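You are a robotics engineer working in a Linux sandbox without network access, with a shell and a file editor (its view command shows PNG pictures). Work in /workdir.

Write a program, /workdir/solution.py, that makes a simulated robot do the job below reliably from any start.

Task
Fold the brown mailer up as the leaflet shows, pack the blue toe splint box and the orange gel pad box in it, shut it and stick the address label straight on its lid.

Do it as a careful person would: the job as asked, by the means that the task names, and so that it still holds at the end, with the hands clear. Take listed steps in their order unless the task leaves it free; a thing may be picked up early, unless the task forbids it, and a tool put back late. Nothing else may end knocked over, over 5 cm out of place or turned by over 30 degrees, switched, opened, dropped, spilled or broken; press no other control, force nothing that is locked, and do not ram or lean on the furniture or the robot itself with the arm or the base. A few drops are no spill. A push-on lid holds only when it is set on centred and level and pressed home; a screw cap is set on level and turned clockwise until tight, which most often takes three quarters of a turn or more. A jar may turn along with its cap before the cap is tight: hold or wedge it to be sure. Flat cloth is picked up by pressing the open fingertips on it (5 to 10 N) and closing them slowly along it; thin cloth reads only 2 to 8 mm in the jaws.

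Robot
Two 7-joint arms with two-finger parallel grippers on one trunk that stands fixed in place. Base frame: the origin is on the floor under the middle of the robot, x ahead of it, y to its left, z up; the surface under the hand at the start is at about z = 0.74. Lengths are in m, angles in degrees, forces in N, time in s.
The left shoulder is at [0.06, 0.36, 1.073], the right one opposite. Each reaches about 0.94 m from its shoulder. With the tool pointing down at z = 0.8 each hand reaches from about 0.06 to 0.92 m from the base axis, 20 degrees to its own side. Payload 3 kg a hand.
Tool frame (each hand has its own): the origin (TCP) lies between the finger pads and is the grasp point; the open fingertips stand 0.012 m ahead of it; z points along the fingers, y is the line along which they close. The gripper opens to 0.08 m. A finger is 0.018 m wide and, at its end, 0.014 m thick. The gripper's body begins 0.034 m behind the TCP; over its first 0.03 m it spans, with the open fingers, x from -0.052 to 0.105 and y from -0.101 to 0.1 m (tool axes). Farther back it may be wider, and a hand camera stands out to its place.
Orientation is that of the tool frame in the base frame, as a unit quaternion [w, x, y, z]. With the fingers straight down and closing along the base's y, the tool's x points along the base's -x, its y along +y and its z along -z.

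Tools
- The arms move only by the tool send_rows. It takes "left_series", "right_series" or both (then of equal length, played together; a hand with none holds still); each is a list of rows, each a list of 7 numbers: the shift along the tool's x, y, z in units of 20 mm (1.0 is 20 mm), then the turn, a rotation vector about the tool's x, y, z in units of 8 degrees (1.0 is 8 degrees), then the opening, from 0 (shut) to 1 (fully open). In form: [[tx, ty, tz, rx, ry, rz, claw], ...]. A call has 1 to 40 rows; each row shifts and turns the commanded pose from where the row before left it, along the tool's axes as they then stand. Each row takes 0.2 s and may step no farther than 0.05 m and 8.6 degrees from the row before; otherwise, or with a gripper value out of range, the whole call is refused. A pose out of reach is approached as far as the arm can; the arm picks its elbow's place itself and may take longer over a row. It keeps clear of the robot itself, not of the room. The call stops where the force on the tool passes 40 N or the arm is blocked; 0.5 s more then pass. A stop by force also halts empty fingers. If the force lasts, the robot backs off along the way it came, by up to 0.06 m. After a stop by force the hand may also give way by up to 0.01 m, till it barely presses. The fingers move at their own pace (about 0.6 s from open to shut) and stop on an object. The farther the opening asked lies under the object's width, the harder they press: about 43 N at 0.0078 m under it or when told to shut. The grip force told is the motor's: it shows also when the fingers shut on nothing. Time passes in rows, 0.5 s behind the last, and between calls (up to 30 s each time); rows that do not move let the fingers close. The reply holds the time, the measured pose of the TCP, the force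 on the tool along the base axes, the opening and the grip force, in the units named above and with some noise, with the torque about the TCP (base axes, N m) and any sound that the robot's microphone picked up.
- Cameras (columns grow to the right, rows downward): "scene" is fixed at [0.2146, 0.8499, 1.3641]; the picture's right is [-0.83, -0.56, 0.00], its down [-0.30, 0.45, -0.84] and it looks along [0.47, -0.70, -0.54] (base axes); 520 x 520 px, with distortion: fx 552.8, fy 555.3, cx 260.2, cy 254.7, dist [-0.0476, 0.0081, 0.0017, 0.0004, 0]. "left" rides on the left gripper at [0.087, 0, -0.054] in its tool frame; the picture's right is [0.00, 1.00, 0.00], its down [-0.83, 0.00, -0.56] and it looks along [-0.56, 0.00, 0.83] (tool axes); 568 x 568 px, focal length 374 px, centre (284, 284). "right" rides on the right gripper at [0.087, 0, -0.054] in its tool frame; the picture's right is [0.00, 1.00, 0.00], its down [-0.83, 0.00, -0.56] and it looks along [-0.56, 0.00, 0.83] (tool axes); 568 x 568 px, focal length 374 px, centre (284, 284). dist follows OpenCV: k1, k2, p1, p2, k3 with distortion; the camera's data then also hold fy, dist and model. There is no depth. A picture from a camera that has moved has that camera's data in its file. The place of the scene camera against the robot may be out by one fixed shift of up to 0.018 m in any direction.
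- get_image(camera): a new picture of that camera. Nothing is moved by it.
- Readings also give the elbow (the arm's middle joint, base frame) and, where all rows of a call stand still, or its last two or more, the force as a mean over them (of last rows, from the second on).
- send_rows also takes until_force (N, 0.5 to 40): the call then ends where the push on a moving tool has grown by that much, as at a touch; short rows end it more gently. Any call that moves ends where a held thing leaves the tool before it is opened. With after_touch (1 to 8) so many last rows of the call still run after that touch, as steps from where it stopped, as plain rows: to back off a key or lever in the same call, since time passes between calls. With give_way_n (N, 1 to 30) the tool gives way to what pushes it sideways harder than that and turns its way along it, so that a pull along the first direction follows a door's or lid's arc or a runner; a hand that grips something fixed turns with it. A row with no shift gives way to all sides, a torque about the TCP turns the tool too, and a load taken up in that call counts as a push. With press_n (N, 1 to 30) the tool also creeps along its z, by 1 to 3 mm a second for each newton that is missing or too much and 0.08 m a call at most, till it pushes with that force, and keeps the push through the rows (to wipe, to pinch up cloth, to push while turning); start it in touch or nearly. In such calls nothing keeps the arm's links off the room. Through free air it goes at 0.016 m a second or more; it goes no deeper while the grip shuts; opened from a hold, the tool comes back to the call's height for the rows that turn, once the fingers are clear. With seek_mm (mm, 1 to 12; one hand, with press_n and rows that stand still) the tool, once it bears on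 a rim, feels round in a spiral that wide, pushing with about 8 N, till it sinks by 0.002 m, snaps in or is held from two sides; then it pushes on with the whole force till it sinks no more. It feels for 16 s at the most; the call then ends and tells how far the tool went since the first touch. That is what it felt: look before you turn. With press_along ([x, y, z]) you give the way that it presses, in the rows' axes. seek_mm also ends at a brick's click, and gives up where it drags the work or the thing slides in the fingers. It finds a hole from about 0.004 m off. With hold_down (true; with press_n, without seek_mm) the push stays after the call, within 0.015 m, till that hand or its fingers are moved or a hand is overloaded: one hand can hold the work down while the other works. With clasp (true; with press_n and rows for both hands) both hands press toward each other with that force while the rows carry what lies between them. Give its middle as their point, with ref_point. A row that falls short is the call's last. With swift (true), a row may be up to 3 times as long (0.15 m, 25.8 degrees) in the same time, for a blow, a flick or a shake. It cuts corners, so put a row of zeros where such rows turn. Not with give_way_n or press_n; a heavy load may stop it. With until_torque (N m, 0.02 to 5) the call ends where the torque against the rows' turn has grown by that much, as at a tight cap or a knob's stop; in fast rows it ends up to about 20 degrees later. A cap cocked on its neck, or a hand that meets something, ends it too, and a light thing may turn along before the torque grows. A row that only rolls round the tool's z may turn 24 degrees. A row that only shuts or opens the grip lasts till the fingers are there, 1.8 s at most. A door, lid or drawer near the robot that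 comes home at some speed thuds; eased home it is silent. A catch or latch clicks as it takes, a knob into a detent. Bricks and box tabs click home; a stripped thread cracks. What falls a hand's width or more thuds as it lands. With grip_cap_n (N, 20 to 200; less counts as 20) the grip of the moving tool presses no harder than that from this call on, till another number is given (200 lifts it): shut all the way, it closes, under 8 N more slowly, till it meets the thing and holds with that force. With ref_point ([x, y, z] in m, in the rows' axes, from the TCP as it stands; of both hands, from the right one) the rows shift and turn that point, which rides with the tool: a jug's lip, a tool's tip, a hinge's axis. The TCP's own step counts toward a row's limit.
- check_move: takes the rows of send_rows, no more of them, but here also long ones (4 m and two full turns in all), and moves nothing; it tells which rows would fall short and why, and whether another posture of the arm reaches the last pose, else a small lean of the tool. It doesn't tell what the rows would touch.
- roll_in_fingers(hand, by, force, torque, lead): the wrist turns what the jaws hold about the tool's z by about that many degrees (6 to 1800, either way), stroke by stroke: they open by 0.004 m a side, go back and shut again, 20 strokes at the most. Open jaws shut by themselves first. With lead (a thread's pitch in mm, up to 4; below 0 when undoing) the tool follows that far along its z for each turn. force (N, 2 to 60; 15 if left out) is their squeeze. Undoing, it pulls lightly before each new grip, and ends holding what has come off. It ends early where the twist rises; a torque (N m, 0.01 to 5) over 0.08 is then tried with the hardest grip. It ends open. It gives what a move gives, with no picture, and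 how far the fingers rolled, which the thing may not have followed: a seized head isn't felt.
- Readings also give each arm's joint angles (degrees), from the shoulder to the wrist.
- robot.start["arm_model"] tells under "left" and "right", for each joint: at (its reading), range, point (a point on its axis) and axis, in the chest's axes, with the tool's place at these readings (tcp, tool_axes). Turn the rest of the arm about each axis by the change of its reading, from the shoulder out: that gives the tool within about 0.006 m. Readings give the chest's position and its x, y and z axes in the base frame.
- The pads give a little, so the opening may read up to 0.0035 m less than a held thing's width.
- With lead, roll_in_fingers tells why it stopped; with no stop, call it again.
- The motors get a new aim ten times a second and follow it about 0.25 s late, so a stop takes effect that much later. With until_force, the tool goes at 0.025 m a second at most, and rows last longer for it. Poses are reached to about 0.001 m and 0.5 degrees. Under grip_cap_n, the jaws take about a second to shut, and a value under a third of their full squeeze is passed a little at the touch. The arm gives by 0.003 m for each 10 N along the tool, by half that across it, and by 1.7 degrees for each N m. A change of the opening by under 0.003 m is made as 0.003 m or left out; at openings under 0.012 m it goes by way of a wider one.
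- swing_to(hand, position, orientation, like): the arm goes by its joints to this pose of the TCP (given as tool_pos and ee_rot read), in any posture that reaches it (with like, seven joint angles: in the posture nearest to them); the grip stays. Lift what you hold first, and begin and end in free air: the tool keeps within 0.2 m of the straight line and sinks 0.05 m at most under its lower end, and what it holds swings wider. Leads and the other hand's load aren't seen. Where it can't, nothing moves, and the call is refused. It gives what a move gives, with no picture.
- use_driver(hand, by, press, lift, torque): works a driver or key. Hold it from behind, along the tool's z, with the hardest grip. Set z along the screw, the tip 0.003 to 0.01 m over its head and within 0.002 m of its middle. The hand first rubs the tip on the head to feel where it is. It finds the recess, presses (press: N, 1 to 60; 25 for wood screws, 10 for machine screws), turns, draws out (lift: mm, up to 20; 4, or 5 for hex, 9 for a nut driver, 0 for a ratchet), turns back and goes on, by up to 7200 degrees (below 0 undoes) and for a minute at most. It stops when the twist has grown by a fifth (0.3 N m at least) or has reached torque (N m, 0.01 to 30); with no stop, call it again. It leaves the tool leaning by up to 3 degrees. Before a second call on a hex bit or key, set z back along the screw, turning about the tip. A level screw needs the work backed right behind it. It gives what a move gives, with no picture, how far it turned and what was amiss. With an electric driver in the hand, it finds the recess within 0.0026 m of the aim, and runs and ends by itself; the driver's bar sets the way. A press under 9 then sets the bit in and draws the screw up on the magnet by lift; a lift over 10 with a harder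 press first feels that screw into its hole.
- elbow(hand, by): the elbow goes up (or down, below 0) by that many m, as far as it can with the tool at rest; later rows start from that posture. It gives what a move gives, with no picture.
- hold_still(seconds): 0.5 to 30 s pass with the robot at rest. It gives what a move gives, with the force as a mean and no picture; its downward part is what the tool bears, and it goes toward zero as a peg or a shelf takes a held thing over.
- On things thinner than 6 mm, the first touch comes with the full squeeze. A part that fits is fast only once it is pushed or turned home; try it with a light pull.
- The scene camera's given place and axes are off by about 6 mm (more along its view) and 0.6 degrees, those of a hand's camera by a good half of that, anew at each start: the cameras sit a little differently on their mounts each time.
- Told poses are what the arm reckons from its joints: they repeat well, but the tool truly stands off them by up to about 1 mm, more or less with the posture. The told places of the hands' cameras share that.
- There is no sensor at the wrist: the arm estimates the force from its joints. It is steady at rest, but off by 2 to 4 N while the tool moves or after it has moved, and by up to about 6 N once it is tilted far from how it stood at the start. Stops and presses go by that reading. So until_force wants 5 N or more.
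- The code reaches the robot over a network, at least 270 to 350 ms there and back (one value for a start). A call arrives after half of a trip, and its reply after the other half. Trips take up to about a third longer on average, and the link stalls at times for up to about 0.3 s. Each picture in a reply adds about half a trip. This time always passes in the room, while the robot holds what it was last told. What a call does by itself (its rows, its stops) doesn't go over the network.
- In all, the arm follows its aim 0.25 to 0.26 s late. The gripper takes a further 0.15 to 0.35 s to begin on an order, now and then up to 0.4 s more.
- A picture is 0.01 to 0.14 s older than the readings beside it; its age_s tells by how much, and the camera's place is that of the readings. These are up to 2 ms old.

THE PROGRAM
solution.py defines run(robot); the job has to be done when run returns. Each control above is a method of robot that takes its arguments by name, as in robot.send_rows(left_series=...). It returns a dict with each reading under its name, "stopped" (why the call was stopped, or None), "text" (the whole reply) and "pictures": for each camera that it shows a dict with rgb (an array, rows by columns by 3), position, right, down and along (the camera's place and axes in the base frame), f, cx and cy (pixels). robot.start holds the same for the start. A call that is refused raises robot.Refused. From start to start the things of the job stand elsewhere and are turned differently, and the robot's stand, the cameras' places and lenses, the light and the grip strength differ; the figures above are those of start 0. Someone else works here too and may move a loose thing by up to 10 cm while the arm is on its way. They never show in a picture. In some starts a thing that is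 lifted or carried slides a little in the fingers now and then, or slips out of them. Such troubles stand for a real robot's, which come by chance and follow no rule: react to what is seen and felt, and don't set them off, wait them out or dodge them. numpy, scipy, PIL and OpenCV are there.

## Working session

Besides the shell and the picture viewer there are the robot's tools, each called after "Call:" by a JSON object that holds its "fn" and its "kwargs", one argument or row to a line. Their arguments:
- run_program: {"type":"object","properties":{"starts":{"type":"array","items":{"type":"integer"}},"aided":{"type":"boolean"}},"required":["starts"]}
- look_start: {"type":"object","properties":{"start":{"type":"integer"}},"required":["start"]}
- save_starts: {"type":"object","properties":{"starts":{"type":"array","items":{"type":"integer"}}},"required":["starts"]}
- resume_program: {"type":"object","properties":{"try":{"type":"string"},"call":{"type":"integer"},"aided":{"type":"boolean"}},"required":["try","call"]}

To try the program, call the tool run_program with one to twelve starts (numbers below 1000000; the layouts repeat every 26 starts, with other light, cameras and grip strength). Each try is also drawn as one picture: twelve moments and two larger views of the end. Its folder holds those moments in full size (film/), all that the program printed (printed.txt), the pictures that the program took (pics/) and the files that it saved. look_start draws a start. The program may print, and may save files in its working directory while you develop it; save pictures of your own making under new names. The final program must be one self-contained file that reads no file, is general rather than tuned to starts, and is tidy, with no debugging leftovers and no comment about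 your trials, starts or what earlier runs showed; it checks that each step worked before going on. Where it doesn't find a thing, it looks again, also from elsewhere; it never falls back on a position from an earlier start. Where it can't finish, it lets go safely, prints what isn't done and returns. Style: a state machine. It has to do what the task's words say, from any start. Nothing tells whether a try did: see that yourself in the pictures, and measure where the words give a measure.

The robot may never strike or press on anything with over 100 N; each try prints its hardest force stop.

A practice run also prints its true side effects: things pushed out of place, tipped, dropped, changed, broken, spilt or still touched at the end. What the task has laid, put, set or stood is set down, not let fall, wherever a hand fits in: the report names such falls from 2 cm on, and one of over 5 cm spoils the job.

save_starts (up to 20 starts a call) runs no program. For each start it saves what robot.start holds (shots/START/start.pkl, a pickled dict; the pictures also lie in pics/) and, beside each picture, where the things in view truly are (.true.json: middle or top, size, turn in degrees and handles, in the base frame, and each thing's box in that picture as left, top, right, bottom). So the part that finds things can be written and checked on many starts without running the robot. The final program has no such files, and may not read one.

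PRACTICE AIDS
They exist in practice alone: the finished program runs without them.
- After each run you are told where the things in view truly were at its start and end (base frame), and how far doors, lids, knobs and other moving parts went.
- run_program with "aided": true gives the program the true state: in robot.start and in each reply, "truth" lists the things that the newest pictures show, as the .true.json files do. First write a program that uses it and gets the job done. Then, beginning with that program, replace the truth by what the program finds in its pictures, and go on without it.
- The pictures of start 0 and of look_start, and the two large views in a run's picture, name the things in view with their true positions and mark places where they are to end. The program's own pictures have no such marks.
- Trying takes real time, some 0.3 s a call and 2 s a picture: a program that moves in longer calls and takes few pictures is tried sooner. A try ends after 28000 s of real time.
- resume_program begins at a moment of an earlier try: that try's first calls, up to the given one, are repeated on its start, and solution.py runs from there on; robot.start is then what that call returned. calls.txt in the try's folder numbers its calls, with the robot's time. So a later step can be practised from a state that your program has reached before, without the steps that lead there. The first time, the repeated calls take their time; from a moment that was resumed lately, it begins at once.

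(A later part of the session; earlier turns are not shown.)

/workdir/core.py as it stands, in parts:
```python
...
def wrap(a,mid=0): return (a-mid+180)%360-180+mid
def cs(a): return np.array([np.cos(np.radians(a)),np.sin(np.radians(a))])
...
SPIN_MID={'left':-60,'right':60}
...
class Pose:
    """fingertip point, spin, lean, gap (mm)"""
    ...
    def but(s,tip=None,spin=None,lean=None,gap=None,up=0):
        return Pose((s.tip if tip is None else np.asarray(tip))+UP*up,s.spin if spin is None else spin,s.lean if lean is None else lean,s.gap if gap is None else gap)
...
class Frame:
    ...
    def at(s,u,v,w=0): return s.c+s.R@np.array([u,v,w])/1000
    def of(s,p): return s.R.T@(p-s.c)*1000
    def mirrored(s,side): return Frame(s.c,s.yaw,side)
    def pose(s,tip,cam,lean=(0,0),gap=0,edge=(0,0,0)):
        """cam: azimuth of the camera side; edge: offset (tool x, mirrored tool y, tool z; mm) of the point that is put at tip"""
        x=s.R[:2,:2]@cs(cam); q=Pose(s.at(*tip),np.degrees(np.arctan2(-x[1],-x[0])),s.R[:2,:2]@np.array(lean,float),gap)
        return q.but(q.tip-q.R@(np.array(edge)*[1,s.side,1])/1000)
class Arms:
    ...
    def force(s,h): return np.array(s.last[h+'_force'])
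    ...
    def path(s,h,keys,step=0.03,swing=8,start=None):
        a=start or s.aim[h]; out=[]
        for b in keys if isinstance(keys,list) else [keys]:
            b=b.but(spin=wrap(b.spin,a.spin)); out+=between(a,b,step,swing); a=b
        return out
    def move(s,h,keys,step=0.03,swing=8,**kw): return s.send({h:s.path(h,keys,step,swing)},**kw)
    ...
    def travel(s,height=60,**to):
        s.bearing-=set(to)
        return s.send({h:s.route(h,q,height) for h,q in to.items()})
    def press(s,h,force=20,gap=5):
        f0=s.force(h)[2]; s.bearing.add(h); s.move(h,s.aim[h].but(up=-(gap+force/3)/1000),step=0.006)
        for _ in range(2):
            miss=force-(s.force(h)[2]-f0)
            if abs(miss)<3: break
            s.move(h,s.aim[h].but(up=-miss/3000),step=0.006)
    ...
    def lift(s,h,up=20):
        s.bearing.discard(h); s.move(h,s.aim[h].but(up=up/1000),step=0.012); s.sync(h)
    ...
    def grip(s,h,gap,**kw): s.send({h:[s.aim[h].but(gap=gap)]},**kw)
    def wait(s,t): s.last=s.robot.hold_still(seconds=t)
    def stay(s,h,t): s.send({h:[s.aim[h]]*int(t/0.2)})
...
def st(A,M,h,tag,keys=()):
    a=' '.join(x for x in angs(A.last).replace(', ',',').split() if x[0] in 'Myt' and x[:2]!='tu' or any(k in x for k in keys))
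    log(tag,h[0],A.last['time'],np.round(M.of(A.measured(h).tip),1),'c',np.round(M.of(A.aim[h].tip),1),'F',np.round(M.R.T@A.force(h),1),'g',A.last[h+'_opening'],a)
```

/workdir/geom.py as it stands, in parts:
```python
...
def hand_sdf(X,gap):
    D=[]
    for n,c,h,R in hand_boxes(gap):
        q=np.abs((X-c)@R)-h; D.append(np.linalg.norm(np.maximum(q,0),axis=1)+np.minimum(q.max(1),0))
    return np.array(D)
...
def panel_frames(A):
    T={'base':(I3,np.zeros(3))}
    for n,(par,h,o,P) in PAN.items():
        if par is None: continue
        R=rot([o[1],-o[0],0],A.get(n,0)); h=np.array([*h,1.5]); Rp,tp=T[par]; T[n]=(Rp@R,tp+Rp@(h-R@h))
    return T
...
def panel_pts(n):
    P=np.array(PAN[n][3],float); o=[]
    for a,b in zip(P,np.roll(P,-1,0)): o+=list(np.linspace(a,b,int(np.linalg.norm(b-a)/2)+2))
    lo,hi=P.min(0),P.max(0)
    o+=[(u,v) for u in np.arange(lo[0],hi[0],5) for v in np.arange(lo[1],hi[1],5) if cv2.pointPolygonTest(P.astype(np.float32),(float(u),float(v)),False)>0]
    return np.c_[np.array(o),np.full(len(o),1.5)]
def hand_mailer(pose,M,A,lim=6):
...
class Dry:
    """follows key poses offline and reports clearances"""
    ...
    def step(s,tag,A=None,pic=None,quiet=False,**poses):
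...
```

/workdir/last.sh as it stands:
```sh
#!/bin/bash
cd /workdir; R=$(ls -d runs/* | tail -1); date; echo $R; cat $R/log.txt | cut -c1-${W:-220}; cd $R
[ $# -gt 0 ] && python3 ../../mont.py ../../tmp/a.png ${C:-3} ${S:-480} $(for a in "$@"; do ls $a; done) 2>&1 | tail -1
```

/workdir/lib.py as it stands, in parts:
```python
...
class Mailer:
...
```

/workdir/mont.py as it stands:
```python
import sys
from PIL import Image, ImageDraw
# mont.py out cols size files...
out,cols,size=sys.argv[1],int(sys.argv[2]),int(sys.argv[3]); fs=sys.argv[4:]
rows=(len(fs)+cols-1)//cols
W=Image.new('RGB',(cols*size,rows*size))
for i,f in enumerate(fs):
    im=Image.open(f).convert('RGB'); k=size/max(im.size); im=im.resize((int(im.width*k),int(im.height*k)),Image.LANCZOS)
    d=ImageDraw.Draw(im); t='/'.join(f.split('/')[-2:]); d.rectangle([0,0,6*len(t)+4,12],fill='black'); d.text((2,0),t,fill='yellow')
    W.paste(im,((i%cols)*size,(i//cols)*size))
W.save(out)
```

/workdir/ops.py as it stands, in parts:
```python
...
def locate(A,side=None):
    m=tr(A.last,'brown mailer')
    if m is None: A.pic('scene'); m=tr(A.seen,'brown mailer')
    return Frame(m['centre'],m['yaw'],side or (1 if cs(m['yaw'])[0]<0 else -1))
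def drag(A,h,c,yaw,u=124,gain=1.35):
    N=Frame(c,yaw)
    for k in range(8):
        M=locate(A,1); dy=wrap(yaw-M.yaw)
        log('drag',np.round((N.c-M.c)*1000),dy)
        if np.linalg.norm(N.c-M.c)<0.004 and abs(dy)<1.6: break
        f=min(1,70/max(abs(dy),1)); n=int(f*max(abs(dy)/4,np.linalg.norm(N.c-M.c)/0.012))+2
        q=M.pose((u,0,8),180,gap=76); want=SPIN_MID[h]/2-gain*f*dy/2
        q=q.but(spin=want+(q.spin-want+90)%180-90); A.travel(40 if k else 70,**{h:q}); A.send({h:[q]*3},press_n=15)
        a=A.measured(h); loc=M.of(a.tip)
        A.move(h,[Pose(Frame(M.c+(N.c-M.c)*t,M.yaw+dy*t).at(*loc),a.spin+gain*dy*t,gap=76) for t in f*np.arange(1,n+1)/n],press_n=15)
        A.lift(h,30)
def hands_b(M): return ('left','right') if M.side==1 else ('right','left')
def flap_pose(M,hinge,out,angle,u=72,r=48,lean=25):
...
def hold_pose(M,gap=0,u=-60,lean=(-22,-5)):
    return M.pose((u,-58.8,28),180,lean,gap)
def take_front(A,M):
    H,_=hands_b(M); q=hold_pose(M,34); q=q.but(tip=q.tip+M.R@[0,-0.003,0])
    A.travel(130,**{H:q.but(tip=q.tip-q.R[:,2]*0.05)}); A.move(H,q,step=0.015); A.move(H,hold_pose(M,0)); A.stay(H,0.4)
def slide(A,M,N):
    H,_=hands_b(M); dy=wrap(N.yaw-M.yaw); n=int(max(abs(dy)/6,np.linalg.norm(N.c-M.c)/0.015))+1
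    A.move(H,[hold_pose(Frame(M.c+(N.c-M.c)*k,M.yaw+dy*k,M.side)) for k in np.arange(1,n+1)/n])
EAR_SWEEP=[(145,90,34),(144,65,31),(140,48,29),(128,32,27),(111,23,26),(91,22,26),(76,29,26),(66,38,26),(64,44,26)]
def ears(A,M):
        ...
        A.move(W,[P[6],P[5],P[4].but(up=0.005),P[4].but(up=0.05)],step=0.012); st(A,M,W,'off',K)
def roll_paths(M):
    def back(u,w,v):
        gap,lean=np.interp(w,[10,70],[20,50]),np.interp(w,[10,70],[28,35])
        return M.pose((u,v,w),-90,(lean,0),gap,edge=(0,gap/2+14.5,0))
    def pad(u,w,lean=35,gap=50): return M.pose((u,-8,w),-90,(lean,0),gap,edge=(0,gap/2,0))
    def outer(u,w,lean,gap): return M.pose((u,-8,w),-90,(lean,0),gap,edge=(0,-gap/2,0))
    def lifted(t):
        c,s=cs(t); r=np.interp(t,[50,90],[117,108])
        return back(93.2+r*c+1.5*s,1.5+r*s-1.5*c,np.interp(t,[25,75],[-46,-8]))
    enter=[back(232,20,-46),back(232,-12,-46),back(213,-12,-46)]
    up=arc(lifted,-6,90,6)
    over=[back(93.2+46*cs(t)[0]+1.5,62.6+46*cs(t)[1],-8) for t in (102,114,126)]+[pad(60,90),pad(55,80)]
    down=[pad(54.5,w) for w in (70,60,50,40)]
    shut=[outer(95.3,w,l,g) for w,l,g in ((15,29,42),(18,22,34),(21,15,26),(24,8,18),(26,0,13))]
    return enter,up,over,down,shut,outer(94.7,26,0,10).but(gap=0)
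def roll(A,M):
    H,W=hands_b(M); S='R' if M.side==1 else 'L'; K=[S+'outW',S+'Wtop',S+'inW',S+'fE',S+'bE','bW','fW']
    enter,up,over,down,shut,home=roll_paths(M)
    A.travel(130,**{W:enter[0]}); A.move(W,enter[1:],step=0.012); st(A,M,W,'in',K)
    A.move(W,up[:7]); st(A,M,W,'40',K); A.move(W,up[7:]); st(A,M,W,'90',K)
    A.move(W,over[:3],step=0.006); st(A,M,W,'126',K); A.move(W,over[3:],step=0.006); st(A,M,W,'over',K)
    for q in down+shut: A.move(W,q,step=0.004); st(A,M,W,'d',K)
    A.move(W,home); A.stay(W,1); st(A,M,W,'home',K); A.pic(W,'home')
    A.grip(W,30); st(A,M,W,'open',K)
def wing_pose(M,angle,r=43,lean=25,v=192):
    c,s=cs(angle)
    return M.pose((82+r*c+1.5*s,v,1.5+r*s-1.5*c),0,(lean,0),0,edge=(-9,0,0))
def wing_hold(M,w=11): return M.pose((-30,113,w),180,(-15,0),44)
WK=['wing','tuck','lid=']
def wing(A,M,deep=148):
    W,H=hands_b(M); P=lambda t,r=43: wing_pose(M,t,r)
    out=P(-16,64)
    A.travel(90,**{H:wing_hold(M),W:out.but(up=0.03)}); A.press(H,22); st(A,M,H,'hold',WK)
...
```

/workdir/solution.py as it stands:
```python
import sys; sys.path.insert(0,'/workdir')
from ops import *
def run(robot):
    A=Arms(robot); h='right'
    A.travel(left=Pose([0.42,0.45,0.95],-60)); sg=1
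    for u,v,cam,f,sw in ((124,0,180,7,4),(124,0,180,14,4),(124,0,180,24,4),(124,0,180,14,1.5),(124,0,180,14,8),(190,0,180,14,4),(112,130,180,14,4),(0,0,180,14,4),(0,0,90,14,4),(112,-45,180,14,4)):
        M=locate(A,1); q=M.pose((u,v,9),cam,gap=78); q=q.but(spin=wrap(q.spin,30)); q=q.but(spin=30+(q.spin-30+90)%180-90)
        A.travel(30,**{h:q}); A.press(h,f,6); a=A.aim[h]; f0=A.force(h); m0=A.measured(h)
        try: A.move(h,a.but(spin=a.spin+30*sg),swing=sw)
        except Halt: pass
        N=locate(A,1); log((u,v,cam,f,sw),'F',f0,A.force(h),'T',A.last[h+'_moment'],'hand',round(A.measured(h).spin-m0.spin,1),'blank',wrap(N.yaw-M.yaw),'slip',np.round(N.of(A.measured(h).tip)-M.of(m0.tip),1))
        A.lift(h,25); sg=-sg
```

Call:
{"fn": "run_program", "kwargs": {
  "starts": [9],
  "aided": true
}}

```text
start 9: the program ran to its end; ended at 89 s after 50 calls; force stops 0; side effects: none; picture: runs/037_start9/film.png
truly, at the start (base frame, m): brown mailer middle [0.536, 0.162, 0.741], turned -81.0 degrees; blue toe splint box middle [0.604, 0.457, 0.749], turned 46.0 degrees; brown mailer inside top [0.54, 0.163, 0.743], turned -81.0 degrees; orange gel pad box middle [0.804, 0.395, 0.748], turned 15.0 degrees; address label middle [0.719, -0.194, 0.815], turned -58.0 degrees; brown mailer left inner wall middle [0.507, 0.351, 0.741], turned to 0.0 degrees (shut 90.0, open 0.0); brown mailer left wall top middle [0.512, 0.318, 0.741], turned to 0.0 degrees (shut 90.0, open 0.0); brown mailer left outer wall middle [0.517, 0.285, 0.741], turned to -0.0 degrees (shut 90.0, open 0.0); brown mailer left back ear middle [0.603, 0.289, 0.741], turned to 0.0 degrees (shut 90.0, open 0.0); brown mailer left front ear middle [0.434, 0.263, 0.741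], turned to -0.0 degrees (shut 90.0, open 0.0); brown mailer right inner wall middle [0.565, -0.027, 0.741], turned to 0.0 degrees (shut 90.0, open 0.0); brown mailer right wall top middle [0.56, 0.006, 0.741], turned to 0.0 degrees (shut 90.0, open 0.0); brown mailer right outer wall middle [0.555, 0.04, 0.741], turned to -0.0 degrees (shut 90.0, open 0.0); brown mailer right back ear middle [0.638, 0.062, 0.741], turned to 0.0 degrees (shut 90.0, open 0.0); brown mailer left lid wing middle [0.691, 0.292, 0.741], turned to 0.0 degrees (shut 90.0, open 0.0); label feeder middle [0.755, -0.172, 0.777], turned -58.0 degrees
truly, at the end (base frame, m): brown mailer middle [0.62, 0.101, 0.742], turned -106.0 degrees; blue toe splint box middle [0.604, 0.457, 0.749], turned 46.0 degrees; brown mailer inside top [0.624, 0.1, 0.743], turned -106.0 degrees; orange gel pad box middle [0.804, 0.395, 0.748], turned 15.0 degrees; address label middle [0.719, -0.194, 0.815], turned -58.0 degrees; brown mailer right front ear middle [0.506, 0.015, 0.742], turned to 0.0 degrees (shut 90.0, open 0.0); brown mailer right outer wall middle [0.586, -0.018, 0.742], turned to -0.0 degrees (shut 90.0, open 0.0); brown mailer right wall top middle [0.576, -0.05, 0.742], turned to 0.1 degrees (shut 90.0, open 0.0); brown mailer right inner wall middle [0.567, -0.082, 0.742], turned to 0.0 degrees (shut 90.0, open 0.0); brown mailer front wall middle [0.537, 0.126, 0.742], turned to -0.0 degrees (shut 90.0, open 0.0); brown mailer right back ear middle [0.67, -0.033, 0.742], turned to 0.0 degrees (shut 90.0, open 0.0); brown mailer back wall middle [0.704, 0.077, 0.742], turned to -0.0 degrees (shut 90.0, open 0.0); brown mailer right lid wing middle [0.757, -0.048, 0.742], turned to 0.0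 degrees (shut 90.0, open 0.0); brown mailer left front ear middle [0.57, 0.235, 0.742], turned to 0.0 degrees (shut 90.0, open 0.0); brown mailer left outer wall middle [0.655, 0.22, 0.742], turned to 0.0 degrees (shut 90.0, open 0.0); brown mailer lid middle [0.786, 0.053, 0.742], turned to -0.0 degrees (shut 90.0, open 0.0)
truly, parts that move: brown mailer left inner wall turns from 90 (shut) to 0 (open) degrees: 0 at the start, 0 to 0 on the way, 0 at the end; brown mailer left wall top turns from 90 (shut) to 0 (open) degrees: 0 at the start, 0 to 0 on the way, -0 at the end; brown mailer left outer wall turns from 90 (shut) to 0 (open) degrees: -0 at the start, -0 to -0 on the way, 0 at the end; brown mailer left back ear turns from 90 (shut) to 0 (open) degrees: 0 at the start, 0 to 0 on the way, 0 at the end; brown mailer left front ear turns from 90 (shut) to 0 (open) degrees: -0 at the start, -0 to -0 on the way, 0 at the end; brown mailer right inner wall turns from 90 (shut) to 0 (open) degrees: 0 at the start, 0 to 0.1 on the way, 0 at the end; brown mailer right wall top turns from 90 (shut) to 0 (open) degrees: 0 at the start, -0.1 to 0.2 on the way, 0.1 at the end; brown mailer right outer wall turns from 90 (shut) to 0 (open) degrees: -0 at the start, -0 to -0 on the way, -0 at the end
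```

```bash
cd /workdir && ./last.sh
```

```text
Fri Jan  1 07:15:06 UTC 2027
runs/037_start9
(124, 0, 180, 7, 4) F [-2.1 -0.8  6.3] [-0.7  0.3  7.6] T [-0.05, 0.07, -0.04] hand 29.8 blank 7.0 slip [-5.7 -2.2 -0.3]
  sync right [-0.4 -0.4 -1.2]
(124, 0, 180, 14, 4) F [-2.9 -3.3 12.4] [-0.8 -1.5 10.4] T [-0.05, 0.13, 0.31] hand -29.7 blank -21.0 slip [2.7 1.4 0.1]
(124, 0, 180, 24, 4) F [-6.5 -5.5 21.9] [-1.   1.4 17.7] T [-0.12, 0.28, -0.34] hand 28.9 blank 24.0 slip [-2.5 -4.4  0.2]
(124, 0, 180, 14, 1.5) F [-4.2 -3.9 13.9] [-0.1  0.2 11.4] T [-0.14, 0.04, 0.35] hand -29.7 blank -26.0 slip [ 1.6 -0.2  0. ]
(124, 0, 180, 14, 8) F [-3.1 -1.8 11. ] [-1.   2.  11.2] T [-0.07, 0.2, -0.17] hand 29.7 blank 9.0 slip [-5.8 -2.5  0.1]
(190, 0, 180, 14, 4) F [-1.9 -2.8 12.2] [-0.6 -0.6  9.9] T [-0.08, 0.17, 0.15] hand -29.4 blank -17.0 slip [ 1.1 -1.5  0. ]
(112, 130, 180, 14, 4) F [-3.5 -2.8 11.1] [-3.   2.4 12.3] T [-0.29, 0.08, 0.06] hand 29.8 blank 18.0 slip [-3.9 -3.   0.1]
(0, 0, 180, 14, 4) F [-3.6 -2.6 12.3] [-0.9 -1.1 14.5] T [-0.16, 0.04, 0.42] hand -29.7 blank -7.0 slip [ 3.8 -0.2  0.4]
(0, 0, 90, 14, 4) F [-2.8 -0.5 11.8] [-1.2  1.6 10.9] T [-0.34, 0.02, -0.2] hand 29.4 blank 6.0 slip [ 0.2 -3.8  0. ]
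(112, -45, 180, 14, 4) F [-4.8 -3.8 13.4] [-1.2 -2.2 11.2] T [-0.13, -0.03, 0.29] hand -29.7 blank -18.0 slip [-0.1  0.2  0.4]
```

```bash
cd /workdir && python3 - <<'EOF'
s=open('ops.py').read()
a=s.index('def drag'); b=s.index('def hands_b')
s=s[:a]+'''def drag(A,h,c,yaw,u=124,gain=1.06):
    N=Frame(c,yaw)
    for k in range(8):
        M=locate(A,1); dy=wrap(yaw-M.yaw)
        log('drag',A.last['time'],np.round((N.c-M.c)*1000),dy)
        if np.linalg.norm(N.c-M.c)<0.004 and abs(dy)<1.6: break
        f=min(1,100/max(abs(dy),1)); n=int(f*max(abs(dy)/1.8,np.linalg.norm(N.at(u,0)-M.at(u,0))/0.008))+2
        q=M.pose((u,0,9),180,gap=78); want=SPIN_MID[h]/2-gain*f*dy/2
        q=q.but(spin=want+(q.spin-want+90)%180-90); A.travel(30 if k else 70,**{h:q}); A.press(h,21,6)
        a=A.aim[h]; loc=M.of(a.tip)
        A.move(h,[Pose(Frame(M.c+(N.c-M.c)*t,M.yaw+dy*t).at(*loc),a.spin+gain*dy*t,gap=78) for t in f*np.arange(1,n+1)/n]); log('  F',A.force(h))
        A.lift(h,30)
'''+s[b:]
open('ops.py','w').write(s)
EOF
cp runs/036_start9/solution.py .
```

```text
(no output)
```

Call:
{"fn": "run_program", "kwargs": {
  "starts": [9],
  "aided": true
}}

```text
start 9: the program ran to its end; ended at 313 s after 105 calls; force stops 0; side effects: none; picture: runs/038_start9/film.png
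truly, at the start (base frame, m): brown mailer middle [0.536, 0.162, 0.741], turned -81.0 degrees; blue toe splint box middle [0.604, 0.457, 0.749], turned 46.0 degrees; brown mailer inside top [0.54, 0.163, 0.743], turned -81.0 degrees; orange gel pad box middle [0.804, 0.395, 0.748], turned 15.0 degrees; address label middle [0.719, -0.194, 0.815], turned -58.0 degrees; brown mailer left inner wall middle [0.507, 0.351, 0.741], turned to 0.0 degrees (shut 90.0, open 0.0); brown mailer left wall top middle [0.512, 0.318, 0.741], turned to 0.0 degrees (shut 90.0, open 0.0); brown mailer left outer wall middle [0.517, 0.285, 0.741], turned to -0.0 degrees (shut 90.0, open 0.0); brown mailer left back ear middle [0.603, 0.289, 0.741], turned to 0.0 degrees (shut 90.0, open 0.0); brown mailer left front ear middle [0.434, 0.263, 0.741], turned to -0.0 degrees (shut 90.0, open 0.0); brown mailer right inner wall middle [0.565, -0.027, 0.741], turned to 0.0 degrees (shut 90.0, open 0.0); brown mailer right wall top middle [0.56, 0.006, 0.741], turned to 0.0 degrees (shut 90.0, open 0.0); brown mailer right outer wall middle [0.555, 0.04, 0.741], turned to -0.0 degrees (shut 90.0, open 0.0); brown mailer right back ear middle [0.638, 0.062, 0.741], turned to 0.0 degrees (shut 90.0, open 0.0); brown mailer left lid wing middle [0.691, 0.292, 0.741], turned to 0.0 degrees (shut 90.0, open 0.0); label feeder middle [0.755, -0.172, 0.777], turned -58.0 degrees
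truly, at the end (base frame, m): brown mailer middle [0.439, 0.083, 0.741], turned -3.0 degrees; blue toe splint box middle [0.604, 0.457, 0.749], turned 46.0 degrees; orange gel pad box middle [0.804, 0.395, 0.748], turned 15.0 degrees; address label middle [0.719, -0.194, 0.815], turned -58.0 degrees; brown mailer left front ear middle [0.321, 0.026, 0.77], turned to 0.0 degrees (shut 90.0, open 0.0); brown mailer front wall middle [0.435, 0.02, 0.771], turned to 78.8 degrees (shut 90.0, open 0.0); brown mailer back wall middle [0.442, 0.143, 0.772], turned to 82.3 degrees (shut 90.0, open 0.0); brown mailer right lid wing middle [0.527, 0.184, 0.846], turned to 85.8 degrees (shut 90.0, open 0.0); brown mailer left outer wall middle [0.315, 0.089, 0.741], turned to -0.5 degrees (shut 90.0, open 0.0); brown mailer lid middle [0.444, 0.197, 0.825], turned to -57.3 degrees (shut 90.0, open 0.0); brown mailer left wall top middle [0.281, 0.091, 0.741], turned to -0.0 degrees (shut 90.0, open 0.0); brown mailer right inner wall middle [0.629, 0.073, 0.742], turned to -0.0 degrees (shut 90.0, open 0.0); brown mailer left inner wall middle [0.248, 0.092, 0.741], turned to -0.0 degrees (shut 90.0, open 0.0); brown mailer left back ear middle [0.329, 0.159, 0.769], turned to -24.1 degrees (shut 90.0, open 0.0); brown mailer left lid wing middle [0.36, 0.192, 0.846], turned to 85.7 degrees (shut 90.0, open 0.0); brown mailer tuck flap middle [0.447, 0.254, 0.874], turned to 48.8 degrees (shut 90.0, open 0.0)
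truly, parts that move: brown mailer left inner wall turns from 90 (shut) to 0 (open) degrees: 0 at the start, 0 to 0 on the way, -0 at the end; brown mailer left wall top turns from 90 (shut) to 0 (open) degrees: 0 at the start, 0 to 0 on the way, -0 at the end; brown mailer left outer wall turns from 90 (shut) to 0 (open) degrees: -0 at the start, -0.5 to -0 on the way, -0.5 at the end; brown mailer left back ear turns from 90 (shut) to 0 (open) degrees: 0 at the start, -45.1 to 0 on the way, -24.1 at the end; brown mailer left front ear turns from 90 (shut) to 0 (open) degrees: -0 at the start, -0 to -0 on the way, 0 at the end; brown mailer right inner wall turns from 90 (shut) to 0 (open) degrees: 0 at the start, 0 to 0 on the way, -0 at the end; brown mailer right wall top turns from 90 (shut) to 0 (open) degrees: 0 at the start, 0 to 0.3 on the way, 0.2 at the end; brown mailer right outer wall turns from 90 (shut) to 0 (open) degrees: -0 at the start, -0 to -0 on the way, -0 at the end
```

```bash
cd /workdir && ./last.sh
```

```text
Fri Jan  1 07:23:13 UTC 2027
runs/038_start9
drag 2.3 [ 14. -82.   0.] 81.0
  F [-2.2 -4.  16.2]
drag 22.2 [-2.  7.  0.] 3.0
  F [-2.5 -7.  19.2]
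  sync right [-1.1  0.5  0.7]
drag 30.4 [-2.  0.  0.] 0.0
drag 34.1 [3. 0. 0.] 90.0
  F [ 7.7  0.9 20. ]
drag 54.1 [-23.  -3.   0.] 2.0
  F [ 7.4  2.2 15.9]
drag 64.9 [-6.  0.  0.] -1.0
  F [ 4.5  1.5 19.6]
drag 71.8 [-3.  1.  0.] 0.0
hold r 78.1 [-29.7 112.2   5. ] c [-30.  113.   -3.7] F [-1.8  5.1 20.3] g 0.0436 M[0.558,0.079,0.742] y90 t0 Llidwing=0 lid=0 Rlidwing=0 tuck=-0
under l 81.8 [137.  192.6 -15.5] c [133.  192.  -16.1] F [ 6.5 -1.3  2.4] g 0.0 M[0.559,0.079,0.742] y90 t0 Llidwing=0.1 lid=0 Rlidwing=1.3 tuck=-0
40 l 84.0 [124.6 193.   24.3] c [124.1 192.   24.2] F [ 2.3 -2.5  1.4] g 0.0 M[0.559,0.079,0.742] y90 t0 Llidwing=0.1 lid=0 Rlidwing=44.8 tuck=-0
deep l 87.7 [ 55.9 192.9  21.9] c [ 54.5 192.   21.8] F [ 2.  -0.3  3.2] g 0.0 M[0.559,0.079,0.742] y90 t0 Llidwing=0.1 lid=-0 Rlidwing=147.6 tuck=-0
    r 87.7 [-29.8 111.8   5. ] c [-30.  113.   -3.7] F [-2.6  5.3 22.8] g 0.0436 M[0.559,0.079,0.742] y90 t0
off l 96.6 [113.8 192.8  34.1] c [113.  192.   34.2] F [-0.2 -1.   1.3] g 0.0 M[0.559,0.079,0.742] y90 t0 Llidwing=0.1 lid=0 Rlidwing=86 tuck=-0
  sync right [ 0.1  0.3 -1.2]
hold l 103.5 [-30.4 113.4   4.9] c [-30.  113.   -2.4] F [-2.   4.9 24.5] g 0.0436 M[0.558,0.079,0.742] y90 t0 Llidwing=0.1 lid=0 Rlidwing=86 tuck=-0
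under r 107.1 [135.7 191.8 -16.3] c [133.  192.  -16.1] F [ 5.8 -0.5 -2.2] g 0.0 M[0.559,0.079,0.742] y90 t0 Llidwing=0 lid=0 Rlidwing=86 tuck=-0
40 r 109.3 [124.8 191.4  24.6] c [124.1 192.   24.2] F [ 0.9 -0.2 -2.2] g 0.0 M[0.559,0.079,0.742] y90 t0 Llidwing=43.6 lid=0 Rlidwing=86 tuck=-0
deep r 113.3 [ 55.2 191.9  21.7] c [ 54.5 192.   21.8] F [ 0.6 -0.2  1.4] g 0.0 M[0.559,0.079,0.742] y90 t0 Llidwing=147 lid=-0 Rlidwing=86 tuck=-0
    l 113.3 [-30.6 112.9   4.9] c [-30.  113.   -2.4] F [-2.   3.6 24.1] g 0.0436 M[0.559,0.079,0.742] y90 t0
off r 122.2 [113.6 191.9  34. ] c [113.  192.   34.2] F [-1.9  0.5 -1. ] g 0.0 M[0.559,0.079,0.742] y90 t0 Llidwing=85.9 lid=0 Rlidwing=86 tuck=-0
  sync left [-0.8  1.3 -0.2]
drag 127.3 [-127.    1.    0.] -90.0
  F [ 6.   4.1 17.3]
drag 149.8 [-8. -6.  0.] -2.0
  F [ 2.6  6.8 16.7]
drag 156.7 [-2. -1.  0.] 1.0
hold r 168.7 [-20.8 144.8   6.1] c [-20.  144.   -5.2] F [ 3.3 -5.  21.1] g 0.0499 M[0.435,0.081,0.742] y-1 t0
40 l 174.5 [ 54.2 269.5  23.8] c [ 51.5 269.8  24.8] F [2.1 4.5 1.2] g 0.0 M[0.436,0.081,0.742] y-2 t0 Llidwing=85.8 lid=0 Rlidwing=85.9 tuck=46.8
deep l 178.3 [ 33.2 194.7  14.8] c [ 32.  194.3  14.2] F [1.  3.5 5.9] g 0.0 M[0.437,0.081,0.742] y-2 t0 Llidwing=85.8 lid=0 Rlidwing=85.9 tuck=163.1
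    r 178.3 [-25.  144.4   6.5] c [-20.  144.   -5.2] F [-2.7 -4.  18.9] g 0.0497 M[0.437,0.081,0.742] y-2 t0
off l 192.6 [ 39.9 257.4  34.3] c [ 38.5 258.5  35.1] F [-1.9  0.1  2.3] g 0.0 M[0.437,0.081,0.742] y-2 t0 Llidwing=85.8 lid=0 Rlidwing=85.9 tuck=97.9
pinched l 203.5 [  1.6 228.1  20.1] c [  0.  227.7  20.5] F [-2.5  4.3  1.8] g 0.0029 M[0.436,0.081,0.741] y-2 t0 bW=0 lid=-0 RbE=0.1 tuck=88.6
up l 209.2 [  0.5  73.7 189.7] c [ -0.   73.7 190.6] F [-0.3  1.6 -2.4] g 0.0029 M[0.436,0.082,0.742] y-1 t0 bW=79.1 lid=7.4 RbE=0.1 tuck=5.9
    r 209.2 [-26.3 -20.9   6.3] c [-25. -22.  -3.] F [ 2.8 -1.  19.7] g 0.0799 M[0.436,0.082,0.742] y-1 t0
waited r 212.0 [-26.3 -20.7   6.3] c [-25. -22.  -3.] F [ 3.  -1.1 20.4] g 0.0799 M[0.436,0.082,0.742] y-1 t0
down l 216.9 [  1.3 228.4  80.1] c [ -0.  228.2  79.2] F [-2.7  1.   4.1] g 0.0029 M[0.436,0.082,0.741] y-2 t0 bW=23.8 lid=-2 RbE=0.1 tuck=24
    r 216.9 [-26.5 -20.8   6.2] c [-25. -22.  -3.] F [ 3.  -1.5 21. ] g 0.0799 M[0.436,0.082,0.741] y-2 t0
push l 218.0 [  0.3 227.4  78.2] c [  0.  220.8  76.2] F [-0.6 16.   9. ] g 0.0029 M[0.437,0.08,0.741] y-2 t0 bW=23.6 lid=-2.9 RbE=0.1 tuck=26.5
    r 218.0 [-27.1 -22.2   6. ] c [-25. -22.  -3.] F [ 1.6 -5.3 20.6] g 0.0801 M[0.437,0.08,0.741] y-2 t0
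push l 219.0 [  0.1 225.9  77.8] c [  0.  217.1  74.7] F [ 0.2 20.1 10.1] g 0.0029 M[0.437,0.079,0.741] y-2 t0 bW=24.4 lid=-4.6 RbE=0.1 tuck=27.9
    r 219.0 [-27.4 -23.8   5.9] c [-25. -22.  -3.] F [ 1.7 -8.8 21.2] g 0.0801 M[0.437,0.079,0.741] y-2 t0
push l 220.1 [ -0.1 219.4  75.6] c [ -0.  213.4  73.2] F [-2.5 11.6  6.5] g 0.0029 M[0.437,0.078,0.741] y-2 t0 bW=42.3 lid=-32 RbE=0.1 tuck=37.2
    r 220.1 [-27.7 -25.1   6. ] c [-25. -22.  -3.] F [  2.1 -10.4  21.5] g 0.0801 M[0.437,0.078,0.741] y-2 t0
90 l 223.9 [  0.5 163.  128.7] c [  0.  161.9 126.9] F [-2.5  6.   6.5] g 0.0029 M[0.437,0.078,0.741] y-1 t0 bW=85.6 lid=-59.1 RbE=0.1 tuck=44
    r 223.9 [-27.6 -24.2   5.8] c [-25. -22.  -3.] F [ 1.5 -8.9 21.3] g 0.0801 M[0.437,0.078,0.741] y-1 t0
145 l 227.6 [ -0.5  92.9 134.8] c [ -0.   90.  132.4] F [-1.4  6.4 10.9] g 0.0029 M[0.437,0.078,0.741] y-1 t0 bW=140.2 lid=-95.3 RbE=-9.7 tuck=20.4
    r 227.6 [-27.6 -23.9   5.8] c [-25. -22.  -3.] F [ 0.9 -8.3 20.6] g 0.0801 M[0.437,0.078,0.741] y-1 t0
155 l 228.8 [ -0.7  88.7 127.4] c [  0.   84.7 123.1] F [ 1.8 11.4 15.8] g 0.0029 M[0.437,0.079,0.741] y-1 t0 bW=148.1 LbE=-28.8 lid=-103.8 RbE=-28.8 tuck=21.7
    r 228.8 [-27.6 -23.9   5.8] c [-25. -22.  -3.] F [ 1.2 -8.5 21.3] g 0.0801 M[0.437,0.079,0.741] y-1 t0
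held l 249.7 [ -0.3  86.6 125.4] c [  0.   84.7 123.1] F [-2.5  5.   9.7] g 0.0029 M[0.437,0.079,0.741] y-1 t0 bW=151 LbE=-45.1 lid=-105.6 RbE=-45.1 tuck=19.9
back l 253.8 [  1.1 159.4 131.8] c [ -0.  159.8 131. ] F [-3.6 -1.1  3.2] g 0.0029 M[0.437,0.08,0.741] y-1 t0 bW=87 lid=-58.9 RbE=-24.1 tuck=49.8
    r 253.8 [-27.5 -22.6   5.9] c [-25. -22.  -3.] F [ 0.6 -4.7 20.2] g 0.0801 M[0.437,0.08,0.741] y-1 t0
free l 257.6 [  1.7 170.7 179.3] c [ -0.  170.2 179.9] F [-1.5  0.9  1.9] g 0.0359 M[0.437,0.08,0.741] y-1 t0 bW=83.3 lid=-57.2 RbE=-24.1 tuck=48.8
F out r 261.4 [  71.3 -135.3  111.9] c [  72.  -135.2  112.2] F [ 1.  -0.3 -0.1] g 0.0 M[0.437,0.08,0.741] y-1 t0 bW=83.2 fW=0.6 LfE=0
over l 265.9 [-58.1   3.8  11.2] c [-58.   4.  12.] F [-0.8  1.   1.7] g 0.0799 M[0.437,0.08,0.741] y-1 t0 bW=83.2 fW=0.6 LfE=0 RfE=0
hold l 267.4 [-58.3   3.9   3.4] c [-58.   4.  -2.] F [ 2.9  3.1 17.8] g 0.0799 M[0.437,0.08,0.741] y-1 t0 bW=83.1 fW=0.6 LfE=0 RfE=0
40 r 273.4 [  71.1 -102.7   26.8] c [  72.  -102.    26.7] F [ 0.3 -3.1 -2.8] g 0.0 M[0.439,0.083,0.741] y-3 t0 bW=82.4 fW=39.4 LfE=0 RfE=0
90 r 275.7 [ 71.  -65.8  44.4] c [ 72.  -64.9  43.7] F [ 1.2 -3.  -1.2] g 0.0 M[0.439,0.083,0.741] y-3 t0 bW=82.4 fW=82.5 LfE=0 RfE=0
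    l 275.7 [-59.6   4.6   3.1] c [-58.   4.  -2.] F [-0.7  5.6 15.8] g 0.0799 M[0.439,0.083,0.741] y-3 t0
132 r 277.8 [ 71.1 -32.5  33.8] c [ 72.  -32.2  32.2] F [-0.8 -0.6  2.3] g 0.0 M[0.439,0.083,0.741] y-3 t0 bW=82.4 fW=125 LfE=0 RfE=0
    l 277.8 [-59.6   4.6   3.1] c [-58.   4.  -2.] F [-0.4  4.9 16.1] g 0.0799 M[0.439,0.083,0.741] y-3 t0
139 r 278.8 [ 70.6 -28.3  30.4] c [ 72.  -27.9  28.1] F [ 0.2 -0.1  3.3] g 0.0 M[0.439,0.083,0.741] y-3 t0 bW=82.4 fW=132 LfE=0 RfE=0
    l 278.8 [-59.6   4.6   3.1] c [-58.   4.  -2.] F [-0.5  4.9 16.3] g 0.0799 M[0.439,0.083,0.741] y-3 t0
held r 307.7 [ 70.7 -28.5  30.1] c [ 72.  -27.9  28.1] F [ 0.2 -0.2  2.4] g 0.0 M[0.439,0.083,0.741] y-3 t0 bW=82.4 fW=132.6 LfE=0 RfE=0
off r 310.4 [ 71.5 -82.1  41.4] c [ 72.  -81.6  40.8] F [ 0.9  0.2 -0.9] g 0.0 M[0.439,0.083,0.741] y-3 t0 bW=82.4 fW=78.8 LfE=0 RfE=0
free l 312.7 [-57.7   4.4  73. ] c [-58.   4.  73.] F [-1.2  0.4  1.6] g 0.0799 M[0.439,0.083,0.741] y-3 t0 bW=82.3 fW=78.8 LfE=0 RfE=0
```

```bash
cd /workdir && cat > d3.py <<'EOF'
from geom import *; import lib
from ops import *
M=Frame([0.425,0.08],-90,1); LM=lib.Mailer(M.c,M.yaw)
def dist(q,A,n):
    R,t=panel_frames(A)[n]; X=LM.c+(panel_pts(n)@R.T+t)@LM.R.T/1000
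    D=hand_sdf((X-q.p)@q.R*1000,0).min(0); i=D.argmin(); return D[i]-1.45,panel_pts(n)[i]
for t,R,az in ((-26,44,0),(0,42,0),(25,42,0),(50,42,0),(75,40,0),(100,38,-4),(125,33,-8),(140,29,-8),(150,26,-8)):
    n='RbE'; A={'bW':81,'fW':85,'lid':-57,n:t,'RfE':86,'Rlidwing':86}
    c,s=cs(t); d=np.array([c,-s]); nn=np.array([s,c])
    for k in np.arange(45,0,-0.5):
        p=np.array([89.9,60.5])+R*d+nn*k; q=M.pose((*p,22),180+az,44*cs(az),0); dd,pt=dist(q,A,n)
        if dd<0: break
    print(n,t,np.round(p),'contact r,h',round(pt[0]-89.9),round(abs(pt[1])-56.5),hand_mailer(q.t(),LM,A))
for t,R,w in ((0,46,30),(25,45,29),(50,42,28),(75,37,26),(100,33,25),(125,31,25),(140,30,25),(150,30,25)):
    n='RfE'; A={'bW':81,'fW':85,'lid':-57,n:t,'RbE':-24,'Rlidwing':86}
    c,s=cs(t); d=np.array([c,s]); nn=np.array([s,-c])
    for k in np.arange(45,0,-0.5):
        p=np.array([89.9,-59])+R*d+nn*k; q=M.pose((*p,w),-90,(0,0),0); dd,pt=dist(q,A,n)
        if dd<0: break
    print(n,t,np.round(p),w,'contact r,h',round(pt[0]-89.9),round(abs(pt[1])-56.5),hand_mailer(q.t(),LM,A))
D=Dry(LM,0.40); D.A={'bW':81,'fW':85,'lid':-57,'RbE':-24,'Rlidwing':86,'Llidwing':86}
D.step('hold',left=hold_pose(M).t(),right=M.pose((66,-34,25),-90,(0,0),0).t())
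D.step('b0',right=M.pose((130,100,22),180,(44,0),0).t())
D.step('b1',right=M.pose((74,30,22),172,44*cs(-8),0).t())
EOF
python3 d3.py
```

```text
RbE -26 [113. 113.] contact r,h 51 43 ['fing/RbE-0', 'cam/Rlidwing-4']
RbE 0 [132.  84.] contact r,h 51 43 ['pad/RbE+6', 'fing/RbE-0']
RbE 25 [135.  58.] contact r,h 45 28 ['pad/RbE-0', 'fing/RbE+3']
RbE 50 [128.  38.] contact r,h 50 22 ['pad/RbE-0']
RbE 75 [111.  25.] contact r,h 51 20 ['pad/RbE-0']
RbE 100 [92. 22.] contact r,h 25 22 ['pad/RbE-0']
RbE 125 [81. 27.] contact r,h 25 22 ['body/fW+1', 'body/RfE+3', 'pad/RbE-0']
RbE 140 [77. 31.] contact r,h 20 22 ['body/fW-2', 'body/RfE-0', 'pad/RbE-0', 'fing/RbE+6']
RbE 150 [75. 34.] contact r,h 20 22 ['body/fW-3', 'fing/bW+4', 'body/RfE-2', 'pad/RbE-0', 'fing/RbE+4']
RfE 0 [136. -73.] 30 contact r,h 20 58 ['pad/RfE+2', 'fing/RfE-0']
RfE 25 [141. -61.] 29 contact r,h 28 57 ['fing/RfE-0']
RfE 50 [139. -45.] 28 contact r,h 34 53 ['fing/RfE-0']
RfE 75 [127. -31.] 26 contact r,h 41 49 ['fing/RfE-0']
RfE 100 [112. -22.] 25 contact r,h 29 56 ['fing/RfE-0']
RfE 125 [ 95. -18.] 25 contact r,h 39 50 ['fing/RfE-0']
RfE 140 [ 81. -23.] 25 contact r,h 41 49 ['pad/RfE+4', 'fing/RfE-0']
RfE 150 [ 73. -28.] 25 contact r,h 43 48 ['pad/RfE+2', 'fing/RfE-0']
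hold HH block/body -2 | AA 24 | L:pad/fW-2 fing/fW+0 body/fW+2 fing/LfE+4 body/LfE+2 J65,17,-24,152,110,21,-155 | R: J40,26,7,136,-9,19,55
b0 L:pad/fW-2 fing/fW+0 body/fW+2 fing/LfE+4 body/LfE+2 | R:pad/RbE+0 fing/RbE-0 J-13,43,42,126,70,16,40
b1 L:pad/fW-2 fing/fW+0 body/fW+2 fing/LfE+4 body/LfE+2 | R:body/fW-4 body/RfE-14 body/RbE-5 J-8,44,47,124,118,7,4
```

```bash
cd /workdir && python3 - <<'EOF'
s=open('ops.py').read()
a=s.index('EAR_SWEEP='); b=s.index('def roll_paths')
s=s[:a]+'''FRONT_EAR=[(132,-90,30),(141,-61,29),(139,-45,28),(127,-31,26),(112,-22,25),(95,-18,25),(82,-23,25),(73,-28,25)]
BACK_EAR=[(144,108,22),(136,84,22),(135,58,22),(128,38,22),(111,25,22),(92,22,22),(82,27,22),(76,34,22)]
def ears(A,M):
    H,W=hands_b(M); S='R' if M.side==1 else 'L'; K=[S+'fE',S+'bE','bW','fW','lid=']
    for sweep,cam,lean in ((FRONT_EAR,-90,6),(BACK_EAR,180,44)):
        P=[M.pose(p,cam,(lean,0),0) for p in sweep]
        A.travel(110,**{W:P[0].but(tip=P[0].tip+M.R@[0.03,0,0])}); A.move(W,P[0],step=0.015)
        A.move(W,P[1:5],step=0.01); st(A,M,W,'mid',K)
        A.move(W,P[5:],step=0.008); st(A,M,W,'deep',K)
        A.wait(5)
        if cam==-90: A.move(W,[P[6],P[5],P[4].but(up=0.005),P[4].but(up=0.05)],step=0.012)
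        else: A.move(W,[P[6],P[5],P[4],P[4].but(tip=P[4].tip+M.R@[0.05,0,0.03])],step=0.012)
        st(A,M,W,'off',K)
def let_front(A,M):
    H,_=hands_b(M); A.grip(H,34); q=A.aim[H]; A.move(H,q.but(tip=q.tip-q.R[:,2]*0.06),step=0.02)
def swap(A,M):
    """the worker of M takes the front wall; returns the mirrored frame"""
    N=M.mirrored(-M.side); take_front(A,N); let_front(A,M); return N
'''+s[b:]
s=s.replace("return M.pose((u,-58.8,28),180,lean,gap)","return M.pose((u,-58.8,32),180,lean,gap)")
a=s.index("    A.move(W,home); A.stay(W,1)"); b=s.index('def wing_pose')
s=s[:a]+'''    A.move(W,home); A.stay(W,1); st(A,M,W,'home',K)
    P=lambda w,g:M.pose((89.8,-6,w),-90,(0,0),g)
    A.move(W,P(26,30)); A.stay(W,0.6); A.move(W,P(26,0)); A.stay(W,6); st(A,M,W,'pinch',K)
    A.move(W,P(26,26)); A.move(W,P(26,12)); A.stay(W,0.8); f0=A.force(W)[2]
    for w in (19,15,13,11,9):
        A.move(W,P(w,12),step=0.003); st(A,M,W,'down',K)
        if A.force(W)[2]-f0>22: break
    A.wait(3); st(A,M,W,'wait',K)
    A.move(W,[P(26,12),P(26,30)],step=0.006); A.stay(W,0.6); st(A,M,W,'open',K); A.move(W,P(90,30))
'''+s[b:]
s=s.replace("    for q in down+shut: A.move(W,q,step=0.004); st(A,M,W,'d',K)\n","    A.move(W,down,step=0.004); st(A,M,W,'d',K); A.move(W,shut,step=0.004,swing=3); st(A,M,W,'d',K)\n")
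open('ops.py','w').write(s)
EOF
cat > solution.py <<'EOF'
import sys; sys.path.insert(0,'/workdir')
from ops import *
def run(robot):
    A=Arms(robot); edge=0.40; M=locate(A,-1); F,L=hands_b(M)
    A.travel(170,**{L:Pose([0.42,0.42,0.93],-90)})
    take_front(A,M); st(A,M,F,'took',['fW','bW'])
    N=Frame((edge+0.025,0.08),-90,-1); slide(A,M,N); st(A,N,F,'turned',['fW','bW'])
    M=locate(A,-1); ears(A,M); M=swap(A,M); st(A,M,'left','swapped',['fW','bW']); ears(A,M); roll(A,M); M=swap(A,M); roll(A,M); let_front(A,M)
EOF
```

```text
(no output)
```

Call:
{"fn": "resume_program", "kwargs": {
  "try": "038_start9",
  "call": 105,
  "aided": true
}}

```text
start 9: the program crashed; ended at 378 s after 19 calls; force stops 0; side effects: parcel front is still touched; picture: runs/039_start9/film.png
truly, at the start (base frame, m): brown mailer middle [0.536, 0.162, 0.741], turned -81.0 degrees; blue toe splint box middle [0.604, 0.457, 0.749], turned 46.0 degrees; brown mailer inside top [0.54, 0.163, 0.743], turned -81.0 degrees; orange gel pad box middle [0.804, 0.395, 0.748], turned 15.0 degrees; address label middle [0.719, -0.194, 0.815], turned -58.0 degrees; brown mailer left inner wall middle [0.507, 0.351, 0.741], turned to 0.0 degrees (shut 90.0, open 0.0); brown mailer left wall top middle [0.512, 0.318, 0.741], turned to 0.0 degrees (shut 90.0, open 0.0); brown mailer left outer wall middle [0.517, 0.285, 0.741], turned to -0.0 degrees (shut 90.0, open 0.0); brown mailer left back ear middle [0.603, 0.289, 0.741], turned to 0.0 degrees (shut 90.0, open 0.0); brown mailer left front ear middle [0.434, 0.263, 0.741], turned to -0.0 degrees (shut 90.0, open 0.0); brown mailer right inner wall middle [0.565, -0.027, 0.741], turned to 0.0 degrees (shut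 90.0, open 0.0); brown mailer right wall top middle [0.56, 0.006, 0.741], turned to 0.0 degrees (shut 90.0, open 0.0); brown mailer right outer wall middle [0.555, 0.04, 0.741], turned to -0.0 degrees (shut 90.0, open 0.0); brown mailer right back ear middle [0.638, 0.062, 0.741], turned to 0.0 degrees (shut 90.0, open 0.0); brown mailer left lid wing middle [0.691, 0.292, 0.741], turned to 0.0 degrees (shut 90.0, open 0.0); label feeder middle [0.755, -0.172, 0.777], turned -58.0 degrees
truly, at the end (base frame, m): brown mailer middle [0.426, 0.078, 0.742], turned -91.0 degrees; blue toe splint box middle [0.604, 0.457, 0.749], turned 46.0 degrees; brown mailer inside top [0.43, 0.078, 0.743], turned -91.0 degrees; orange gel pad box middle [0.804, 0.395, 0.748], turned 15.0 degrees; address label middle [0.719, -0.194, 0.815], turned -58.0 degrees; brown mailer right front ear middle [0.365, -0.036, 0.771], turned to 0.0 degrees (shut 90.0, open 0.0); brown mailer front wall middle [0.367, 0.079, 0.772], turned to 85.0 degrees (shut 90.0, open 0.0); brown mailer right outer wall middle [0.424, -0.046, 0.742], turned to 0.2 degrees (shut 90.0, open 0.0); brown mailer left front ear middle [0.394, 0.17, 0.773], turned to 86.2 degrees (shut 90.0, open 0.0); brown mailer right wall top middle [0.423, -0.08, 0.742], turned to 0.2 degrees (shut 90.0, open 0.0); brown mailer left back ear middle [0.468, 0.171, 0.776], turned to 81.3 degrees (shut 90.0, open 0.0); brown mailer back wall middle [0.49, 0.077, 0.771], turned to 75.8 degrees (shut 90.0, open 0.0); brown mailer right back ear middle [0.497, -0.036, 0.767], turned to -22.5 degrees (shut 90.0, open 0.0); brown mailer left outer wall middle [0.429, 0.202, 0.742], turned to 0.0 degrees (shut 90.0, open 0.0); brown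 mailer right inner wall middle [0.423, -0.113, 0.742], turned to -0.0 degrees (shut 90.0, open 0.0); brown mailer left wall top middle [0.429, 0.236, 0.742], turned to -0.0 degrees (shut 90.0, open 0.0)
truly, parts that move: brown mailer left inner wall turns from 90 (shut) to 0 (open) degrees: 0 at the start, 0 to 0 on the way, -0 at the end; brown mailer left wall top turns from 90 (shut) to 0 (open) degrees: 0 at the start, 0 to 0 on the way, -0 at the end; brown mailer left outer wall turns from 90 (shut) to 0 (open) degrees: -0 at the start, -0.5 to 0.1 on the way, 0 at the end; brown mailer left back ear turns from 90 (shut) to 0 (open) degrees: 0 at the start, -45.1 to 144.5 on the way, 81.3 at the end; brown mailer left front ear turns from 90 (shut) to 0 (open) degrees: -0 at the start, -0 to 147.4 on the way, 86.2 at the end; brown mailer right inner wall turns from 90 (shut) to 0 (open) degrees: 0 at the start, 0 to 0 on the way, -0 at the end; brown mailer right wall top turns from 90 (shut) to 0 (open) degrees: 0 at the start, 0 to 0.3 on the way, 0.2 at the end; brown mailer right outer wall turns from 90 (shut) to 0 (open) degrees: -0 at the start, -0 to 0.2 on the way, 0.2 at the end
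Traceback (most recent call last):
  File "solution.py", line 8, in run
    M=locate(A,-1); ears(A,M); M=swap(A,M); st(A,M,'left','swapped',['fW','bW']); ears(A,M); roll(A,M); M=swap(A,M); roll(A,M); let_front(A,M)
                                 ~~~~^^^^^
  File "/workdir/ops.py", line 90, in swap
    N=M.mirrored(-M.side); take_front(A,N); let_front(A,M); return N
                           ~~~~~~~~~~^^^^^
  File "/workdir/ops.py", line 69, in take_front
    A.travel(130,**{H:q.but(tip=q.tip-q.R[:,2]*0.05)}); A.move(H,q,step=0.015); A.move(H,hold_pose(M,0)); A.stay(H,0.4)
    ~~~~~~~~^^^^^^^^^^^^^^^^^^^^^^^^^^^^^^^^^^^^^^^^^^
  File "/workdir/core.py", line 86, in travel
    return s.send({h:s.route(h,q,height) for h,q in to.items()})
           ~~~~~~^^^^^^^^^^^^^^^^^^^^^^^^^^^^^^^^^^^^^^^^^^^^^^^
  File "/workdir/core.py", line 66, in send
    if short: raise Halt(short[0])
              ^^^^^^^^^^^^^^^^^^^^
core.Halt: left hand out of reach, approached as far as the arm can
```

```bash
cd /workdir && ./last.sh
```

```text
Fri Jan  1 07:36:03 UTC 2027
runs/039_start9
took r 327.9 [-59.9 -59.9  31.3] c [-60.  -58.8  32. ] F [-0.1  0.1  0. ] g 0.0029 M[0.441,0.084,0.742] y-4 t0 bW=80.3 fW=85.4
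turned r 331.9 [-60.  -58.8  31.6] c [-60.  -58.8  32. ] F [ 1.3 -0.6 -0.5] g 0.0029 M[0.426,0.078,0.742] y-91 t0 bW=78.5 fW=85
mid l 341.3 [111.9 -22.1  25.6] c [112. -22.  25.] F [1.1 0.5 3.4] g 0.0 M[0.427,0.077,0.742] y-92 t0 bW=77.3 fW=85 LbE=-24 LfE=87.9
deep l 343.6 [ 73.6 -28.2  25.6] c [ 73. -28.  25.] F [-0.7  2.2  1.8] g 0.0 M[0.426,0.078,0.742] y-91 t0 bW=77.2 fW=85 LbE=-24 LfE=147.4
off l 352.2 [112.5 -21.8  75.4] c [112. -22.  75.] F [-0.4  1.1  0.2] g 0.0 M[0.426,0.078,0.742] y-91 t0 bW=77.1 fW=85 LbE=-24 LfE=86.2
mid l 361.4 [111.7  25.4  22.1] c [111.  25.  22.] F [0.  1.3 4.1] g 0.0 M[0.426,0.078,0.742] y-91 t0 bW=89 fW=85.4 LbE=74.1 LfE=86.2
deep l 363.6 [76.4 34.5 22.5] c [76. 34. 22.] F [0.5 0.1 4.8] g 0.0 M[0.427,0.077,0.742] y-92 t0 bW=81 fW=84.8 LbE=144.5 LfE=86.2
off l 372.1 [161.5  24.5  52.7] c [161.  25.  52.] F [ 0.1 -0.5  3.4] g 0.0 M[0.426,0.078,0.742] y-91 t0 bW=76 fW=85 LbE=81.3 LfE=86.2
  TEXT left hand out of reach, approached as far as the arm can: row 20 (row 20: the arm would meet the robot's body; short by 0.003 m and 4.0 degrees)
```

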